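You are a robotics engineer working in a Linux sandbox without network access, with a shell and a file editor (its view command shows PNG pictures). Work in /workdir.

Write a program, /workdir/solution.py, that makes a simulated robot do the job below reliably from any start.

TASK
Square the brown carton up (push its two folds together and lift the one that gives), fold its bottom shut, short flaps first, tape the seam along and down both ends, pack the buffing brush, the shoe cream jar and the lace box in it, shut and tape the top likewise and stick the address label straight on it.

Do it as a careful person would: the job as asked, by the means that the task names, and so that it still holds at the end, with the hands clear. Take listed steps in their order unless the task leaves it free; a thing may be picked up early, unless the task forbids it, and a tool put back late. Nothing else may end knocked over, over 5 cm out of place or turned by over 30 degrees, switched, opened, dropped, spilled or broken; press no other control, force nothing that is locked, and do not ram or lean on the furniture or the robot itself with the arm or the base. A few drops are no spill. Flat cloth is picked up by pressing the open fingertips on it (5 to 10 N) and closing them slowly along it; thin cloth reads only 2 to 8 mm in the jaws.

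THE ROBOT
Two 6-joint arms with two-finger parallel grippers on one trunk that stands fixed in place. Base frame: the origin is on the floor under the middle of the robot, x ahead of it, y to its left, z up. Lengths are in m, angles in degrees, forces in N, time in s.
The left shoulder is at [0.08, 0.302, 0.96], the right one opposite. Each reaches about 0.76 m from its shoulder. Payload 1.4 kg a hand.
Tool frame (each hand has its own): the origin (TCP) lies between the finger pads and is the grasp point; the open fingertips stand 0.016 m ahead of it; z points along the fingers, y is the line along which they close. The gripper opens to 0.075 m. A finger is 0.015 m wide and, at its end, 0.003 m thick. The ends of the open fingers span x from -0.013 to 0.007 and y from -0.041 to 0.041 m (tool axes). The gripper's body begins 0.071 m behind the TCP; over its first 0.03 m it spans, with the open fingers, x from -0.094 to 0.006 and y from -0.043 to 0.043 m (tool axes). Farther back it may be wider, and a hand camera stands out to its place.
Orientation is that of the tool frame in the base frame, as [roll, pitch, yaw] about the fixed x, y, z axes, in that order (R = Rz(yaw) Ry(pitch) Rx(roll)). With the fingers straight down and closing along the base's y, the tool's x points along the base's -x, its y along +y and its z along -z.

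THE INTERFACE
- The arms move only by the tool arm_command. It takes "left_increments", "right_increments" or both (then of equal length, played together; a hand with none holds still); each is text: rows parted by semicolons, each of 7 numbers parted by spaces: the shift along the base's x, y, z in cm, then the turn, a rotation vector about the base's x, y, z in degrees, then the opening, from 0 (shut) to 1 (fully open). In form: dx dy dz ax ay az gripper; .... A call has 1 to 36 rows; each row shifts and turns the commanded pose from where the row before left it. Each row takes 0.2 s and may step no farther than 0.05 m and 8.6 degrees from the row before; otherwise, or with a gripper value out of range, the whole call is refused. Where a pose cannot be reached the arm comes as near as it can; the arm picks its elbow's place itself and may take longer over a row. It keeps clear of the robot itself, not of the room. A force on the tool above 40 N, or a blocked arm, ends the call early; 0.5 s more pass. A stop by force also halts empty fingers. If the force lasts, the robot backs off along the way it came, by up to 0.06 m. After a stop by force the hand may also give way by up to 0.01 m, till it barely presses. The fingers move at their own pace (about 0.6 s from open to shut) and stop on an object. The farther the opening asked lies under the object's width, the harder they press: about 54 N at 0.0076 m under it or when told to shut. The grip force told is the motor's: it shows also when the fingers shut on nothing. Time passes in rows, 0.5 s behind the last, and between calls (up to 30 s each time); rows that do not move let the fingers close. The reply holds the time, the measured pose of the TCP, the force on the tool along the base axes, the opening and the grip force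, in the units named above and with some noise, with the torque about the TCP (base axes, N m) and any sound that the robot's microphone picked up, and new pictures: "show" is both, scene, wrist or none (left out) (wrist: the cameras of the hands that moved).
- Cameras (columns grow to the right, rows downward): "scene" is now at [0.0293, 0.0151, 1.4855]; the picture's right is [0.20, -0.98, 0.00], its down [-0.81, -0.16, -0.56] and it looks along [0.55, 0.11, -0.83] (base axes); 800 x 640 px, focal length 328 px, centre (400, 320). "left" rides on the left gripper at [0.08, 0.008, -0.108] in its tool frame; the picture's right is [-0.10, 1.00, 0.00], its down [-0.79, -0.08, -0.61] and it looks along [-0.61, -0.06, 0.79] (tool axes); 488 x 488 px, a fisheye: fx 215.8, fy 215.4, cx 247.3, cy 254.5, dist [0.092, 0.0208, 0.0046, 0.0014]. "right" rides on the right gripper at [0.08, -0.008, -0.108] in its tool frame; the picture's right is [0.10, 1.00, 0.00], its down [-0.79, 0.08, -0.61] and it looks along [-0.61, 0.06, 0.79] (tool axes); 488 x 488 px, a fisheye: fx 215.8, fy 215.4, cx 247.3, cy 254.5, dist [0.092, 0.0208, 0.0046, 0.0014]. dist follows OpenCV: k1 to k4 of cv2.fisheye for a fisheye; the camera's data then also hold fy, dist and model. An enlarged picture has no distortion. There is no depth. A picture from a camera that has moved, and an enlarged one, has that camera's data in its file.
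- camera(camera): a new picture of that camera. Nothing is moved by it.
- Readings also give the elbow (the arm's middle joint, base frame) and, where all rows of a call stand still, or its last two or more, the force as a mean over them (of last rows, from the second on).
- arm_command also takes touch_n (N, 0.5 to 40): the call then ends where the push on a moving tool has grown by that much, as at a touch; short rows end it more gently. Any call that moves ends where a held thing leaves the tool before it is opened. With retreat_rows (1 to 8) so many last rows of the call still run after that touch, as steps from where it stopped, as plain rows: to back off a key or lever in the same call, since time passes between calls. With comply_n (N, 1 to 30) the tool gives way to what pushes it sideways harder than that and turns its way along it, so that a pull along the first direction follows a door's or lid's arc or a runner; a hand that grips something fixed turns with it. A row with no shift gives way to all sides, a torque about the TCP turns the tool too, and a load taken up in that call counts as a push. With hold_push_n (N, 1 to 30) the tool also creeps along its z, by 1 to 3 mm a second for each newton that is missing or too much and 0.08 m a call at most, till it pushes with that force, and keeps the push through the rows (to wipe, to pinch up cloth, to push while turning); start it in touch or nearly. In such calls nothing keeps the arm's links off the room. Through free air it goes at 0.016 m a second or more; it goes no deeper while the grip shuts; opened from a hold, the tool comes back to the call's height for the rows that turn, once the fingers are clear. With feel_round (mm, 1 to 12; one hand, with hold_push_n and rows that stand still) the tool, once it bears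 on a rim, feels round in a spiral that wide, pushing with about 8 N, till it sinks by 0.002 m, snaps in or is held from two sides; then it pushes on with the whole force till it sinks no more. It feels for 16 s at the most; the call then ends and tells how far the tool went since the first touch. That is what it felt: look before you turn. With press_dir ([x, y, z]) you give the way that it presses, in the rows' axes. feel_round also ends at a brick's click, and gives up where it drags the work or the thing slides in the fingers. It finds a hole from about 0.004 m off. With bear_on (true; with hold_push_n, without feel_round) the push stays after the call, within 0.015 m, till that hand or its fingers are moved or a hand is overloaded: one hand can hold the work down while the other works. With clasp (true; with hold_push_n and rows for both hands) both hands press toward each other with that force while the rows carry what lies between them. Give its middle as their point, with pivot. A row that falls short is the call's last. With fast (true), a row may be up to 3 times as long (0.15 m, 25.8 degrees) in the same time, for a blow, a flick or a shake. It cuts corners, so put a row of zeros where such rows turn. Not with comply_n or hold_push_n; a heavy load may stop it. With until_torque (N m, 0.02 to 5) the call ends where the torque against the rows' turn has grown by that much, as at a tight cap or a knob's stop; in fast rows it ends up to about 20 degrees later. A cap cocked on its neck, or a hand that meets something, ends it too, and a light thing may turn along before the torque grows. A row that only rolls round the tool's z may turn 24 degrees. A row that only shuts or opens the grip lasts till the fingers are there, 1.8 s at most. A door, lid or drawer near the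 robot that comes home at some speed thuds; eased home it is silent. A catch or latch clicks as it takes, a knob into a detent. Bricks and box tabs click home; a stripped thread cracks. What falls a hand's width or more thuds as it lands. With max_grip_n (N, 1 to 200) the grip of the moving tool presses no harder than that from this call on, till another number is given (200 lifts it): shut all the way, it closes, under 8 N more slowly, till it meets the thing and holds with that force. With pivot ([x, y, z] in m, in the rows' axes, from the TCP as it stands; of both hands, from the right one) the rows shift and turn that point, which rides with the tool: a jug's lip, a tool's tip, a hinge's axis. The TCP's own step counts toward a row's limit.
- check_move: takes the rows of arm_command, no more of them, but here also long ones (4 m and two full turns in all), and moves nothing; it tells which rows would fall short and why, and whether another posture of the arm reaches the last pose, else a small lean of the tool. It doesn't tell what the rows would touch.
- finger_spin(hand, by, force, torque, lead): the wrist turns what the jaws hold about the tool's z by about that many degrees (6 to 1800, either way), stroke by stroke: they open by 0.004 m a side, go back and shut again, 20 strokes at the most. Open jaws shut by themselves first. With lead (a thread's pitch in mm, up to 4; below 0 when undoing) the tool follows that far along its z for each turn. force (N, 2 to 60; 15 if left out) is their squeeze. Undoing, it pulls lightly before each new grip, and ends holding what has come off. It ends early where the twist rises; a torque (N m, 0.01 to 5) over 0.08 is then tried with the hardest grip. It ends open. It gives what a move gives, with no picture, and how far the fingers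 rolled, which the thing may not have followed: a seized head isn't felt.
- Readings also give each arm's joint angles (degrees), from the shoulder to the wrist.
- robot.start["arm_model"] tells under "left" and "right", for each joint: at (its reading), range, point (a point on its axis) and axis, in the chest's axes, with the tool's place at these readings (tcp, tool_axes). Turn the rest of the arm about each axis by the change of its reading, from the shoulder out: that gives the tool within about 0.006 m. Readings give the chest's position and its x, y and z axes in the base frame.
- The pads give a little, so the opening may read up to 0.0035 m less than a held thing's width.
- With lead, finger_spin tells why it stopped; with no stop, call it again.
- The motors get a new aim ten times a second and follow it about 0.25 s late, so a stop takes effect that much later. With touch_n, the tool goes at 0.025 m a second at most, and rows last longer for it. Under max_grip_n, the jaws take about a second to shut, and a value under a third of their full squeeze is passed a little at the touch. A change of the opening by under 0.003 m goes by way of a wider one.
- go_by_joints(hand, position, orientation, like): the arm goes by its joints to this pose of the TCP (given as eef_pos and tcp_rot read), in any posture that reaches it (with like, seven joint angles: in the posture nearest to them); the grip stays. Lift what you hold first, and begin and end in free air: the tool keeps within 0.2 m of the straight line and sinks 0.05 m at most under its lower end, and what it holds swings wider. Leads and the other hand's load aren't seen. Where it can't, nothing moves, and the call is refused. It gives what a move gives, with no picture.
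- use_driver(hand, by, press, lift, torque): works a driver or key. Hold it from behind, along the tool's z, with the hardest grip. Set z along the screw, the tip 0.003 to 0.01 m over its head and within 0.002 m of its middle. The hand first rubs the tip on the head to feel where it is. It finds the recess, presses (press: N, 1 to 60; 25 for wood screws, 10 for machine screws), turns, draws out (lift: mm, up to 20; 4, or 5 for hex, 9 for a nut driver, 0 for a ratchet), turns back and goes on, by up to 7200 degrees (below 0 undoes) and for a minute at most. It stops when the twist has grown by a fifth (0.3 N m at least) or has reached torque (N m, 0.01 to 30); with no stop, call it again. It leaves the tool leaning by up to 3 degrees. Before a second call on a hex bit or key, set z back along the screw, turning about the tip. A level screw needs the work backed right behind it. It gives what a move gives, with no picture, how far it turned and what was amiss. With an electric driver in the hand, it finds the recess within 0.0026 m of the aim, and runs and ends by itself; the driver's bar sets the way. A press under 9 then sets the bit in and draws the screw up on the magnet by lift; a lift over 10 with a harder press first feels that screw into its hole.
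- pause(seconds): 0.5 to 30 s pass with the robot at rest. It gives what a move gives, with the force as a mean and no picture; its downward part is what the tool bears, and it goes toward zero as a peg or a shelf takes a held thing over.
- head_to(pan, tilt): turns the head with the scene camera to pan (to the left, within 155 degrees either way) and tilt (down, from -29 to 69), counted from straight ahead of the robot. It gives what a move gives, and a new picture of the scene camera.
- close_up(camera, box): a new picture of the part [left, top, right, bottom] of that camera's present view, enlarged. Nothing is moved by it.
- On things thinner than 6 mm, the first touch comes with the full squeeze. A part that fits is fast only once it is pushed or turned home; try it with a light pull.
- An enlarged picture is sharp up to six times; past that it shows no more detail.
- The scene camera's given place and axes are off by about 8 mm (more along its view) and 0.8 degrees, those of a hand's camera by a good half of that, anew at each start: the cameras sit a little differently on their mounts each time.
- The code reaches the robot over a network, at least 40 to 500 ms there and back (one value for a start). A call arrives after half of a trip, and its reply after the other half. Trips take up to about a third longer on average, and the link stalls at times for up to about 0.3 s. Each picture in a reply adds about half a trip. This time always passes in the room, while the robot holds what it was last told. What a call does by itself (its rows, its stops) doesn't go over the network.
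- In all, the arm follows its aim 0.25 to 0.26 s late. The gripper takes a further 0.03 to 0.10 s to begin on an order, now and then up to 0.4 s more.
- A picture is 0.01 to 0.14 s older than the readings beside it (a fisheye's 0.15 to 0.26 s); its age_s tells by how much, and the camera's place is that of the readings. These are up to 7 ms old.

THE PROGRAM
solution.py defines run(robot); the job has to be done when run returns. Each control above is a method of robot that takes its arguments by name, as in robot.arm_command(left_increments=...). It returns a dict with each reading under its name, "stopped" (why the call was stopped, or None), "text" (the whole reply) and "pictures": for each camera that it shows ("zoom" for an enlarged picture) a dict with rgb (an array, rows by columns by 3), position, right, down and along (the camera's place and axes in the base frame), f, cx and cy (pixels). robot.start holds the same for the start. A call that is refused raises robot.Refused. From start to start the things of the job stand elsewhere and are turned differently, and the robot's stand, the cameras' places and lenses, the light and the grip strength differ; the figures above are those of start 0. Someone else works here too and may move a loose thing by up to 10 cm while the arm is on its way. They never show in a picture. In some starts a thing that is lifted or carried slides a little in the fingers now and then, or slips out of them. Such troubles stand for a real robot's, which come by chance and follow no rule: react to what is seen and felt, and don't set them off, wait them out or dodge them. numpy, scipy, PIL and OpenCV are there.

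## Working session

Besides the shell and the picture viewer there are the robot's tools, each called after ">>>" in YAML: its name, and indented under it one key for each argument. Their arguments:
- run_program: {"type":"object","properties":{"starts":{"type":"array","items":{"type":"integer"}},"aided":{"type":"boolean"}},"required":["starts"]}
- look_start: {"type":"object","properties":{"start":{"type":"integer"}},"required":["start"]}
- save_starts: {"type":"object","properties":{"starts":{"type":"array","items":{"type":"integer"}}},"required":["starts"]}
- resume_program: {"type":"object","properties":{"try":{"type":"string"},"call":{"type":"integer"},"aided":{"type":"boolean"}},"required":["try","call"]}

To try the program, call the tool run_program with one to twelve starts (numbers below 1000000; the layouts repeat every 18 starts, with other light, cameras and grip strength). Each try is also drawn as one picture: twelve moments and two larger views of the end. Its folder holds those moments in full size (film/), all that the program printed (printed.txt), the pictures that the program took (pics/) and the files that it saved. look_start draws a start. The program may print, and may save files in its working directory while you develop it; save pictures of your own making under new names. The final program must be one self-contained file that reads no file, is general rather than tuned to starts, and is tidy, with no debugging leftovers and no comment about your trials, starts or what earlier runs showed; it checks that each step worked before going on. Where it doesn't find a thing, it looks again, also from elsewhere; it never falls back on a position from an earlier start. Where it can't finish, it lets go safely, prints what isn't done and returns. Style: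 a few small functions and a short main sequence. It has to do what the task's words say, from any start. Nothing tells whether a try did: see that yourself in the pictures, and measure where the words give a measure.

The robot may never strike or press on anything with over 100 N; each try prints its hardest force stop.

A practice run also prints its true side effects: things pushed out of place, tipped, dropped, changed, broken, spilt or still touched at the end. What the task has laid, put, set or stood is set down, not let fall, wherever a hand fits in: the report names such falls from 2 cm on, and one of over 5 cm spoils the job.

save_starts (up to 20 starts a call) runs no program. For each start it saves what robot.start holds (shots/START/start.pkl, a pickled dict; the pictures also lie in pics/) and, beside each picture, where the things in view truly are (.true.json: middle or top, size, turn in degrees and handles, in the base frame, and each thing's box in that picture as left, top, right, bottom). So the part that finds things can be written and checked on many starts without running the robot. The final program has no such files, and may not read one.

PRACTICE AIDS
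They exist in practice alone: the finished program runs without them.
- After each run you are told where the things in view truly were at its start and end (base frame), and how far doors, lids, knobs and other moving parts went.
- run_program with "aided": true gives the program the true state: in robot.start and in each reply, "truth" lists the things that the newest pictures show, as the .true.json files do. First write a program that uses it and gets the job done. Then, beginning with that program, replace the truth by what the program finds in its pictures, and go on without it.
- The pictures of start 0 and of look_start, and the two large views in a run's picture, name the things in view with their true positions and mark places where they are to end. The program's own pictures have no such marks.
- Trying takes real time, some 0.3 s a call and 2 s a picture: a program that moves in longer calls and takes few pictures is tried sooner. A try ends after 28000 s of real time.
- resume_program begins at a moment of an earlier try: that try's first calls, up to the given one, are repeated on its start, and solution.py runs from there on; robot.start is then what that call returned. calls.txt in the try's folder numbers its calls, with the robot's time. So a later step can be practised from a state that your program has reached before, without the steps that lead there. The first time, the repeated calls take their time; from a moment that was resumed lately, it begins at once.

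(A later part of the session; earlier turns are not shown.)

```bash
cd /workdir; wc -l src/*; cat src/00* src/10* src/20*
```

```text
   95 src/00_geometry.py
  332 src/10_arms.py
  165 src/20_cameras.py
  218 src/30_find.py
  328 src/40_job.py
  327 src/50_carton.py
  221 src/60_tape.py
   91 src/70_main.py
 1777 total
"""Squares up, tapes, packs and labels a shipping carton with two arms.

Lengths are in m, angles in degrees and forces in N, all in the base frame unless said otherwise.
"""
from collections import namedtuple
from contextlib import suppress
from dataclasses import dataclass
from itertools import product

import cv2
import numpy as np
from scipy.optimize import least_squares
from scipy.spatial.transform import Rotation

X, Y, Z = np.eye(3)
TABLE = 0.74
SIDE = {'left': 1, 'right': -1}
OTHER = {'left': 'right', 'right': 'left'}


class Failed(Exception):
    """A step did not have the effect that it should have."""


def require(condition, complaint):
    if not condition:
        raise Failed(complaint)


# ---------------------------------------------------------------- geometry

def vec(*values):
    return np.array(values, float)


def norm(v):
    return np.linalg.norm(v, axis=-1)


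def unit(v):
    return v / norm(v)


def sin(degrees):
    return np.sin(np.radians(degrees))


def cos(degrees):
    return np.cos(np.radians(degrees))


def bearing(v):
    return np.degrees(np.arctan2(v[1], v[0]))


def wrap(degrees, period=360):
    return (degrees + period / 2) % period - period / 2


def mix(a, b, t):
    return a + (b - a) * t


def skew(v):
    return np.array([[0, -v[2], v[1]], [v[2], 0, -v[0]], [-v[1], v[0], 0]])


def rot(axis, degrees):
    """The rotation about a unit axis."""
    K = skew(axis)
    return np.eye(3) + sin(degrees) * K + (1 - cos(degrees)) * K @ K


def from_rotvec(degrees):
    return Rotation.from_rotvec(degrees, degrees=True).as_matrix()


def turn_between(start, end):
    return Rotation.from_matrix(end @ start.T).as_rotvec(degrees=True)


def frame(z, x):
    """The axes with this z and with x as near the given one as can be."""
    z = unit(z)
    x = unit(x - z * (x @ z))
    return np.column_stack([x, skew(z) @ x, z])


def aim(azimuth, dip, roll=0):
    """Tool axes that point to the azimuth and dip below level, the camera underneath at roll 0."""
    return rot(Z, azimuth) @ rot(Y, dip) @ rot(X, roll) @ frame(X, -Z)


DOWN = aim(0, 90)


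# ---------------------------------------------------------------- the arms

LIMITS = np.array([[-148, 173], [-88, 118], [2, 175], [-88, 88], [2, 178], [-118, 118]], float)
STIFFNESS = vec(80, 80, 80, 10, 10, 10)             # of the motors, N m / rad
FLEX = vec(0, 0.05, 0.05, 0.6, 1.3, 1.3)            # give that the motors don't see, degrees / N m
FRICTION = vec(0.25, 0.55, 0.6, 0.45, 0.4, 0.33)    # how far a moving joint trails its aim
TCP, TIP = np.zeros(3), vec(-0.003, 0, 0.016)       # points in the tool frame
CAMERA, CHEST_CORNER = vec(0.08, 0, -0.108), vec(0.19, 0, 0.865)
OPENING = 0.075
READY = vec(-7, 3, 104, 73, 90, 0)                  # joint angles: over the table's near edge
ASIDE = vec(-78, 10, 96, 74, 90, 0)                 # joint angles: out of the head camera's view


def chain(hand, q):
    """Points on the six joints, their axes, and the tool's place and axes at the angles q."""
    s = SIDE[hand]
    out = vec(cos(q[0]), -s * sin(q[0]), 0)
    side = vec(-out[1], out[0], 0)

    def leaning(degrees):
        return sin(degrees) * out + cos(degrees) * Z

    shoulder = vec(0.06, 0.3 * s, 0.96) + 0.02 * out
    elbow = shoulder + 0.264 * leaning(q[1])
    wrist = elbow + 0.245 * leaning(q[1] + q[2]) + 0.06 * leaning(q[1] + q[2] - 90)
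    ahead, under = leaning(sum(q[1:4])), leaning(sum(q[1:4]) + 90)
    knuckle = wrist + 0.074 * ahead
    z = sin(q[4]) * ahead - s * cos(q[4]) * side
    R = frame(z, rot(z, -s * q[5]) @ under)
    points = np.array([shoulder - 0.02 * out, shoulder, elbow, wrist, knuckle, knuckle])
    axes = np.array([-s * Z, side, side, side, -s * under, -s * z])
    return points, axes, knuckle + R @ vec(0.044, 0, 0.1663), R


def tool_pose(hand, q):
    return chain(hand, q)[2:]


def jacobian(hand, q, at):
    """How far the tool's point `at` moves for each radian of each joint."""
    points, axes, p, R = chain(hand, q)
    return np.cross(axes, p + R @ at - points).T


def joints_for(hand, p, R):
    """The joint angles for a tool pose, or None if it is too far."""
    s = SIDE[hand]
    w = p - R @ vec(0.044, 0, 0.1663) - vec(0.06, 0.3 * s, 0.96)
    out = unit(vec(w[0], w[1], 0))
    z = R[:, 2]
    dip = bearing((z @ out, -z[2]))
    swing = np.degrees(np.arcsin(np.clip(z @ vec(-out[1], out[0], 0), -1, 1)))
    r, h = w @ out - 0.02 - 0.074 * cos(dip), w[2] + 0.074 * sin(dip)
    upper, lower = 0.264, np.hypot(0.245, 0.06)
    c = (r * r + h * h - upper ** 2 - lower ** 2) / (2 * upper * lower)
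    if abs(c) > 1:
        return None
    bend = np.degrees(np.arccos(c))
    shoulder = bearing((h, r)) - bearing((upper + lower * c, lower * sin(bend)))
    elbow = bend + bearing((0.245, 0.06))
    under = -sin(dip) * out - cos(dip) * Z
    roll = bearing((under @ R[:, 0], -under @ R[:, 1]))
    return vec(-s * bearing(w), shoulder, elbow, dip - shoulder - elbow + 90, 90 + s * swing,
               -s * roll)


def margin(hand, p, R):
    """The least room at a tool pose: for the joints in degrees, for the camera in 2 mm."""
    q = joints_for(hand, p, R)
    if q is None:
        return -99
    x, _, z = p + R @ CAMERA - CHEST_CORNER
    return min(*(q - LIMITS[:, 0]), *(LIMITS[:, 1] - q), q[2] - 22, 500 * max(x, z))


def hand_balls(hand, p, R, grip):
    """Rows of x, y, z and radius that together fill a hand and its forearm."""
    half = grip * OPENING / 2
    balls = [(x, s * (half + y), z, r) for s in (1, -1) for x, y, z, r in (
        (-0.003, 0.002, 0.01, 0.006), (-0.03, 0.008, -0.025, 0.012),
        (-0.075, 0.016, -0.058, 0.014), (-0.006, 0.016, -0.058, 0.014))]
    balls += [(x, y, -0.086, 0.017) for x in (-0.08, -0.044, -0.008) for y in (-0.028, 0.028)]
    balls += [(-0.044, 0, -0.125, 0.035), (-0.044, 0, -0.166, 0.045), (*CAMERA, 0.02)]
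    balls = np.array(balls)
    balls[:, :3] = p + balls[:, :3] @ R.T
    elbow, wrist = chain(hand, joints_for(hand, p, R))[0][2:4]
    return np.vstack([balls, (*wrist, 0.045), (*mix(wrist, elbow, 0.3), 0.04)])


def distance(points, place, blocks):
    """How far each point is from blocks that stand at a place; below zero inside of them."""
    own = place.own(points)
    beyond = np.array([np.maximum(b.min(0) - own, own - b.max(0)) for b in blocks])
    return (norm(np.maximum(beyond, 0)) + np.minimum(beyond.max(-1), 0)).min(0)


def clearance(balls, places):
    """The least gap between balls and the things that stand at these places."""
    return min(((distance(balls[:, :3], place, thing.bulk) - balls[:, 3]).min()
                for thing, place in places.items()), default=1)


def to(p=None, R=None, grip=None, push=None, at=None, finger=None):
    """A waypoint: the tool's point `at` (on one finger, if named) goes to p and pushes so hard.

    Whatever is left out stays as it was.
    """
    given = dict(p=p, R=R, grip=grip, push=push, at=at, finger=finger)
    return {key: value for key, value in given.items() if value is not None}


class Arm:
    """One soft arm: where it truly is, and what to tell it so that it gets and pushes somewhere."""

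    def __init__(self, hand, reply):
        self.hand = hand
        self.error = np.zeros(9)            # of the readings: six joint angles and a shift
        self.bend = np.zeros(6)
        self.at, self.finger, self.load = TCP, 0, None
        self.grip = 0 if reply[hand + '_grip_force'] > 5 else reply[hand + '_finger_gap'] / OPENING
        self.read(reply)
        self.told = self.reading
        self.rest()

    def read(self, reply):
        turned = Rotation.from_euler('xyz', reply[self.hand + '_tcp_rot'], degrees=True)
        self.reading = np.array(reply[self.hand + '_eef_pos']), turned.as_matrix()
        q = joints_for(self.hand, *self.reading)
        self.read_q = np.delete(reply[self.hand + '_joint angles'], 2) if q is None else q
        self.true_q = self.read_q + self.error[:6] + self.bend
        self.true_p, self.true_R = self.pose(self.true_q)
        self.gap = reply[self.hand + '_finger_gap']

    def pose(self, q):
        p, R = tool_pose(self.hand, q)
        return p + self.error[6:], R

    def rest(self):
        """Takes the place where the arm is as its aim."""
        self.p, self.R, self.q = self.now(), self.true_R, self.true_q
        self.push, self.bias, self.way = np.zeros(3), np.zeros(6), np.zeros(6)

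    def point(self):
        return self.at + Y * self.finger * self.grip * OPENING / 2

    def now(self):
        return self.true_p + self.true_R @ self.point()

    def lag(self):
        return self.p - self.now()

    def use(self, at=None, finger=None):
        """Makes another point of the tool the one that is steered."""
        old = self.point()
        if at is not None:
            self.at, self.finger = at, 0
        if finger is not None:
            self.finger = finger
        self.p = self.p + self.R @ (self.point() - old)

    def solve(self, p, R):
        q = joints_for(self.hand, p - R @ self.point() - self.error[6:], R)
        require(q is not None, f'the {self.hand} arm cannot reach so far')
        return q

    def stiffness(self):
        J = jacobian(self.hand, self.q, self.point())
        return np.linalg.inv(J @ (J / STIFFNESS).T)

    def command(self):
        """The pose and opening to ask for, allowing for friction, load and the push."""
        q = self.solve(self.p, self.R)
        self.way = np.where(abs(q - self.q) > 0.03, np.sign(q - self.q), self.way)
        self.q = q
        torque = jacobian(self.hand, q, self.point()).T @ self.push
        if self.load is not None:
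            weight, centre = self.load
            torque += jacobian(self.hand, q, centre)[2] * weight
        self.bend = -FLEX * torque
        asked = (q - self.error[:6] - self.bend + self.bias + self.way * FRICTION
                 + np.degrees(torque / STIFFNESS))
        asked = np.clip(asked, LIMITS[:, 0] + 0.3, LIMITS[:, 1] - 0.3)
        return (*tool_pose(self.hand, asked), min(self.grip, 1))

    def correct(self):
        """Shifts the command by what the joints have fallen short."""
        short = self.q - self.true_q
        reverses = (abs(short) > 0.12) & (short * self.way < 0)
        self.bias = self.bias + 0.8 * short + 0.6 * reverses * self.way * FRICTION
        self.way = np.where(reverses, -self.way, self.way)
        return self.command()


class Bot:
    """Both arms and the cameras."""

    def __init__(self, robot, places):
        self.robot, self.places = robot, places
        self.reply = robot.pause(seconds=0.5)
        self.arms = {hand: Arm(hand, self.reply) for hand in SIDE}
        self.left, self.right = self.arms.values()
        self.mounts = {camera: np.zeros(6) for camera in ('scene', *SIDE)}
        self.overview = None

    def go(self, left=None, right=None, speed=0.2, spin=50, **options):
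        """Takes one or both hands through a waypoint or a list of them, in step."""
        paths = {hand: [path] if isinstance(path, dict) else path
                 for hand, path in zip(SIDE, (left, right)) if path is not None}
        rows = {hand: [] for hand in paths}
        for i in range(max(map(len, paths.values()))):
            legs = {hand: self.leg(hand, path[i] if i < len(path) else {})
                    for hand, path in paths.items()}
            count = max(max(norm(new.p - old.p) / (0.2 * speed),
                            norm(turn_between(old.R, new.R)) / (0.2 * spin),
                            norm(new.push - old.push) / 3,
                            6 * abs((new.grip - old.grip) * self.arms[hand].finger))
                        for hand, (old, new) in legs.items())
            for t, hand in product(np.linspace(0, 1, int(count) + 2)[1:], legs):
                arm, (old, new) = self.arms[hand], legs[hand]
                arm.R = from_rotvec(turn_between(old.R, new.R) * t) @ old.R
                arm.p, arm.grip = mix(old.p, new.p, t), mix(old.grip, new.grip, t)
                arm.push = mix(old.push, new.push, t)
                rows[hand].append(arm.command())
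        self.send(rows, **options)

    def leg(self, hand, waypoint):
        arm = self.arms[hand]
        arm.use(waypoint.get('at'), waypoint.get('finger'))
        old = Aim(arm.p, arm.R, arm.grip, arm.push)
        return old, old._replace(**{key: waypoint[key] for key in Aim._fields if key in waypoint})

    def move(self, hand, *path, **options):
        self.go(**{hand: list(path)}, **options)

    def together(self, pose, *steps, **options):
        """Takes both hands through the waypoints that pose(hand, *step) gives."""
        self.go(*([pose(hand, *step) for step in steps] for hand in SIDE), **options)

    def travel(self, left=None, right=None):
        """Takes free hands to a waypoint, or to joint angles, by turning each joint evenly."""
        legs = {}
        for arm, goal in zip(self.arms.values(), (left, right)):
            if isinstance(goal, dict):
                arm.use(goal.get('at'), goal.get('finger'))
                arm.grip = goal.get('grip', arm.grip)
                goal = arm.solve(goal['p'], goal['R'])
            if goal is not None:
                legs[arm] = arm.q, goal
        count = int(max(abs(end - start).max() for start, end in legs.values()) / 11) + 2
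        rows = {arm.hand: [] for arm in legs}
        for arm, (start, end) in legs.items():
            for p, arm.R in self.hopping(arm, np.linspace(start, end, count)):
                arm.p, arm.push = p + arm.R @ arm.point(), FREE
                rows[arm.hand].append(arm.command())
        self.send(rows)

    def hopping(self, arm, postures):
        """The tool's poses after the first, raised where the arm would come too near a thing."""
        poses = [arm.pose(q) for q in postures]
        balls = [hand_balls(arm.hand, *tool_pose(arm.hand, q), arm.grip) for q in postures]
        gaps = [clearance(some, self.places) for some in balls]
        enough = min(0.02, gaps[0], gaps[-1])
        rises = vec(*(next((up for up in np.arange(0, 0.07, 0.01) if gap >= enough
                            or clearance(some + (0, 0, up, 0), self.places) >= enough), 0)
                      for some, gap in zip(balls, gaps)))
        steps = np.arange(len(poses))
        rises = (rises - 0.015 * abs(steps - steps[:, None])).max(1)
        return [(p + Z * rise, R) for (p, R), rise in zip(poses, rises)][1:] + poses[-1:]

    def settle(self, *hands, tries=1, within=0.0012):
        """Brings free hands nearer to their aims."""
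        for _ in range(tries):
            rows = {hand: [self.arms[hand].correct()] for hand in hands or SIDE
                    if norm(self.arms[hand].lag()) > within}
            if rows:
                self.send(rows)

    def send(self, rows, **options):
        lines = {hand: [] for hand in rows}
        for commands in zip(*rows.values()):
            steps = [np.r_[100 * (p - self.arms[hand].told[0]),
                           turn_between(self.arms[hand].told[1], R)]
                     for hand, (p, R, _) in zip(rows, commands)]
            parts = 1 + int(max(max(norm(step[:3]) / 4.9, norm(step[3:]) / 8.5) for step in steps))
            for hand, step, (p, R, grip) in zip(rows, steps, commands):
                lines[hand] += [' '.join(f'{x:.4f}' for x in (*step / parts, grip))] * parts
                self.arms[hand].told = p, R
        for i in range(0, len(lines[hand]), 36):
            texts = {hand + '_increments': ';'.join(lines[hand][i:i + 36]) for hand in lines}
            self.take(self.robot.arm_command(**texts, **options))

    def take(self, reply):
        self.reply = reply
        for arm in self.arms.values():
            arm.read(reply)
        if reply['stopped'] or 'out of reach' in reply['text']:
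            for arm in self.arms.values():
                arm.told = arm.reading
                arm.rest()
            raise Failed(reply['stopped'] or 'a pose was out of reach')

    def pause(self, seconds):
        self.take(self.robot.pause(seconds=seconds))

    def heard(self, sound):
        lines = self.reply['text'].split('\n')
        return any(line.startswith('heard') and sound in line for line in lines)

    def view(self, picture, camera):
        if camera == 'scene':
            return View(picture).mounted(self.mounts[camera])
        arm = self.arms[camera]
        view = View(picture).carried(arm.reading, (arm.true_p, arm.true_R))
        return view.mounted(self.mounts[camera])

    def look(self, point, radius):
        """An enlarged picture of a place, from the head."""
        width, height = self.overview.size
        half = np.clip(self.overview.f * radius / norm(point - self.overview.position), 54, 300)
        half = vec(half * width / height, half)
        middle = np.clip(self.overview.project(point), half, vec(width, height) - half)
        box = [int(x) for x in (*(middle - half), *(middle + half))]
        return self.view(self.robot.close_up(camera='scene', box=box)['pictures']['zoom'], 'scene')

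    def look_from(self, hand):
        return self.view(self.robot.camera(camera=hand)['pictures'][hand], hand)


Aim = namedtuple('Aim', 'p R grip push')
FREE = np.zeros(3)


# ---------------------------------------------------------------- the cameras

POSTURES = [(56, 35, 104, -10, 138, -96), (25, 3, 124, 7, 127, -99), (-6, 1, 126, 6, 57, -59),
            (-19, 27, 93, 65, 17, -92), (28, 31, 61, 74, 81, -63), (24, 4, 99, 65, 95, -34),
            (53, 56, 49, 61, 148, 23), (42, 28, 79, 62, 99, 106), (40, 13, 121, 3, 128, 95),
            (14, 22, 142, -57, 72, 62), (22, 29, 108, 2, 54, 102), (13, 0, 118, 40, 46, 98),
            (-30, 14, 136, 28, 19, 77), (21, 45, 76, 46, 30, 31)]
FINGERS_IN_PICTURE = np.array([(170, 205), (200, 205), (205, 345), (300, 345), (300, 205),
                               (340, 205), (430, 300), (430, 488), (70, 488), (70, 300)])


class View:
    """A picture with its camera's place and lens."""

    def __init__(self, picture, position=None, axes=None):
        self.picture, self.rgb, self.f = picture, picture['rgb'], picture['f']
        self.size = self.rgb.shape[1::-1]
        self.position = np.array(picture['position']) if position is None else position
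        given = np.column_stack([picture[axis] for axis in ('right', 'down', 'along')])
        self.axes = given if axes is None else axes
        self.centre = vec(picture['cx'], picture['cy']) - 0.5
        self.scale = vec(self.f, picture.get('fy', self.f))
        self.fisheye = [*picture['dist'][::-1], 1] if 'dist' in picture else None

    def carried(self, old, new):
        """The view with the hand that carries the camera at a new pose in place of the old."""
        turn = new[1] @ old[1].T
        return View(self.picture, new[0] + turn @ (self.position - old[0]), turn @ self.axes)

    def mounted(self, error):
        """The view corrected by a shift and a turn of the camera on its mount."""
        return View(self.picture, self.position + self.axes @ error[:3],
                    self.axes @ from_rotvec(error[3:6]))

    def project(self, points):
        d = (points - self.position) @ self.axes
        if self.fisheye is None:
            return self.centre + self.scale * d[..., :2] / d[..., 2:]
        r = norm(d[..., :2])[..., None] + 1e-12
        angle = np.arctan2(r, d[..., 2:])
        angle = angle * np.polyval(self.fisheye, angle ** 2)
        return self.centre + self.scale * angle * d[..., :2] / r

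    def rays(self, pixels):
        """Unit directions of pixels, in the camera's axes."""
        d = (pixels - self.centre) / self.scale
        r = norm(d)[..., None] + 1e-9
        angle = np.arctan(r)
        if self.fisheye is not None:
            grid = np.linspace(0, 1.4, 400)
            angle = np.interp(r, grid * np.polyval(self.fisheye, grid ** 2), grid)
        return np.concatenate([np.sin(angle) * d / r, np.cos(angle)], -1)


def features(view):
    grey = cv2.cvtColor(view.rgb, cv2.COLOR_RGB2GRAY)
    mask = None
    if view.fisheye is not None:
        mask = cv2.circle(np.zeros_like(grey), tuple(map(int, view.centre)), 262, 255, -1)
        cv2.fillPoly(mask, [FINGERS_IN_PICTURE], 0)
    sift = cv2.SIFT_create(1300, contrastThreshold=0.015, enable_precise_upscale=True)
    points, looks = sift.detectAndCompute(grey, mask)
    return view.rays(np.array([p.pt for p in points])), np.sqrt(looks / looks.sum(1)[:, None])


def ray_miss(baseline, a, b):
    """The angle in radians by which two rays fail to meet."""
    na, nb = np.cross(baseline, a), np.cross(baseline, b)
    return (na * b).sum(-1) / np.sqrt((na ** 2).sum(-1) + (nb ** 2).sum(-1) + 1e-12)


def shared_features(views):
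    """Rows of two view numbers and the two rays to a feature that both views show."""
    found, rows = [features(view) for view in views], []
    for i, j in zip(*np.tril_indices(len(views), -1)):
        baseline = views[j].position - views[i].position
        likeness = found[i][1] @ found[j][1].T
        own, best = np.arange(len(likeness)), likeness.argmax(1)
        first, mutual = likeness[own, best], likeness.argmax(0)[best] == own
        likeness[own, best] = 0
        clear = mutual & (1 - first < 0.64 * (1 - likeness.max(1)))
        a, b = found[i][0][clear], found[j][0][best[clear]]
        near = abs(ray_miss(baseline, a @ views[i].axes.T, b @ views[j].axes.T)) < 0.2
        a, b = a[near], b[near]
        if len(a) < 12 or norm(baseline) < 0.02:
            continue
        _, good = cv2.findEssentialMat(a[:, :2] / a[:, 2:], b[:, :2] / b[:, 2:], np.eye(3),
                                       cv2.RANSAC, 0.999, 0.006)
        if good is not None and good.sum() >= 12:
            kept = np.flatnonzero(good)
            rows += [(i, j, *a[k], *b[k]) for k in kept[::1 + len(kept) // 60]]
    require(len(rows) > 300, 'the cameras see too little in common')
    return np.array(rows)


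def camera_errors(shots):
    """The errors of mounts and joint readings that make all pictures agree, and the points seen.

    A shot is a camera's name, the joint readings of its arm and its view.
    """
    rows = shared_features([view for _, _, view in shots])
    i, j = rows[:, :2].astype(int).T
    of_hand = [0.004] * 3 + [0.4] * 3 + [0.5, 0.5, 0.5, 3, 3, 4, 0.012, 0.012, 0.006]
    spread = np.r_[[0.008] * 3, [0.8] * 3, of_hand, of_hand]
    read = [None if q is None else tool_pose(camera, q) for camera, q, _ in shots]

    def named(x):
        return dict(zip(('scene', *SIDE), np.split(x * spread, [6, 21])))

    def rays(x):
        errors, views = named(x), []
        for (camera, q, view), pose in zip(shots, read):
            if q is not None:
                p, R = tool_pose(camera, q + errors[camera][6:12])
                view = view.carried(pose, (p + errors[camera][12:], R))
            views.append(view.mounted(errors[camera]))
        places, axes = np.array([v.position for v in views]), np.array([v.axes for v in views])
        return (places[j] - places[i], np.einsum('nij,nj->ni', axes[i], rows[:, 2:5]),
                np.einsum('nij,nj->ni', axes[j], rows[:, 5:]), places[i])

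    def misfit(x, scale):
        miss = ray_miss(*rays(x)[:3]) / scale
        return np.r_[0.5 * np.sign(miss) * np.sqrt(np.log1p(miss ** 2)), x]

    x = np.zeros(len(spread))
    for scale in (0.05, 0.015, 0.005, 0.0025):
        x = least_squares(misfit, x, args=(scale,), max_nfev=8, ftol=1e-4).x
    baseline, a, b, origin = rays(x)
    miss, normal = abs(ray_miss(baseline, a, b)), np.cross(a, b)
    require(np.median(miss) < 0.005, 'the pictures do not agree')
    depth = (np.cross(baseline, b) * normal).sum(1) / ((normal ** 2).sum(1) + 1e-12)
    return named(x), (origin + a * depth[:, None])[(miss < 0.004) & (norm(normal) > 0.25)]


def calibrate(bot):
    """Finds the errors of cameras and arms from pictures of the table. Gives the points seen."""
    bot.travel(READY, READY)
    bot.travel(ASIDE, ASIDE)
    bot.overview = View(bot.robot.head_to(pan=0, tilt=57)['pictures']['scene'])
    views = [bot.overview, bot.look(vec(0.75, -0.04, 0.85), 0.22),
             *(bot.look(vec(0.48, y, TABLE), 0.22) for y in (-0.15, 0.2))]
    shots = [('scene', None, View(view.picture)) for view in views]
    for hand, arm in bot.arms.items():
        bot.travel(**{hand: READY})
        for posture in POSTURES:
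            bot.travel(**{hand: vec(*posture)})
            bot.pause(0.5)
            shots.append((hand, arm.read_q, View(bot.robot.camera(camera=hand)['pictures'][hand])))
        bot.travel(**{hand: READY})
        bot.travel(**{hand: ASIDE})
    errors, points = camera_errors(shots)
    correct(bot, errors)
    return points


def correct(bot, errors):
    """Adds errors of the mounts, and for the hands of their arms' readings, to those known."""
    for camera, error in errors.items():
        bot.mounts[camera] = bot.mounts[camera] + error[:6]
    for hand, arm in bot.arms.items():
        arm.error = arm.error + errors[hand][6:]
        arm.read(bot.reply)
        arm.p, arm.R, arm.q = arm.now(), arm.true_R, arm.true_q
```

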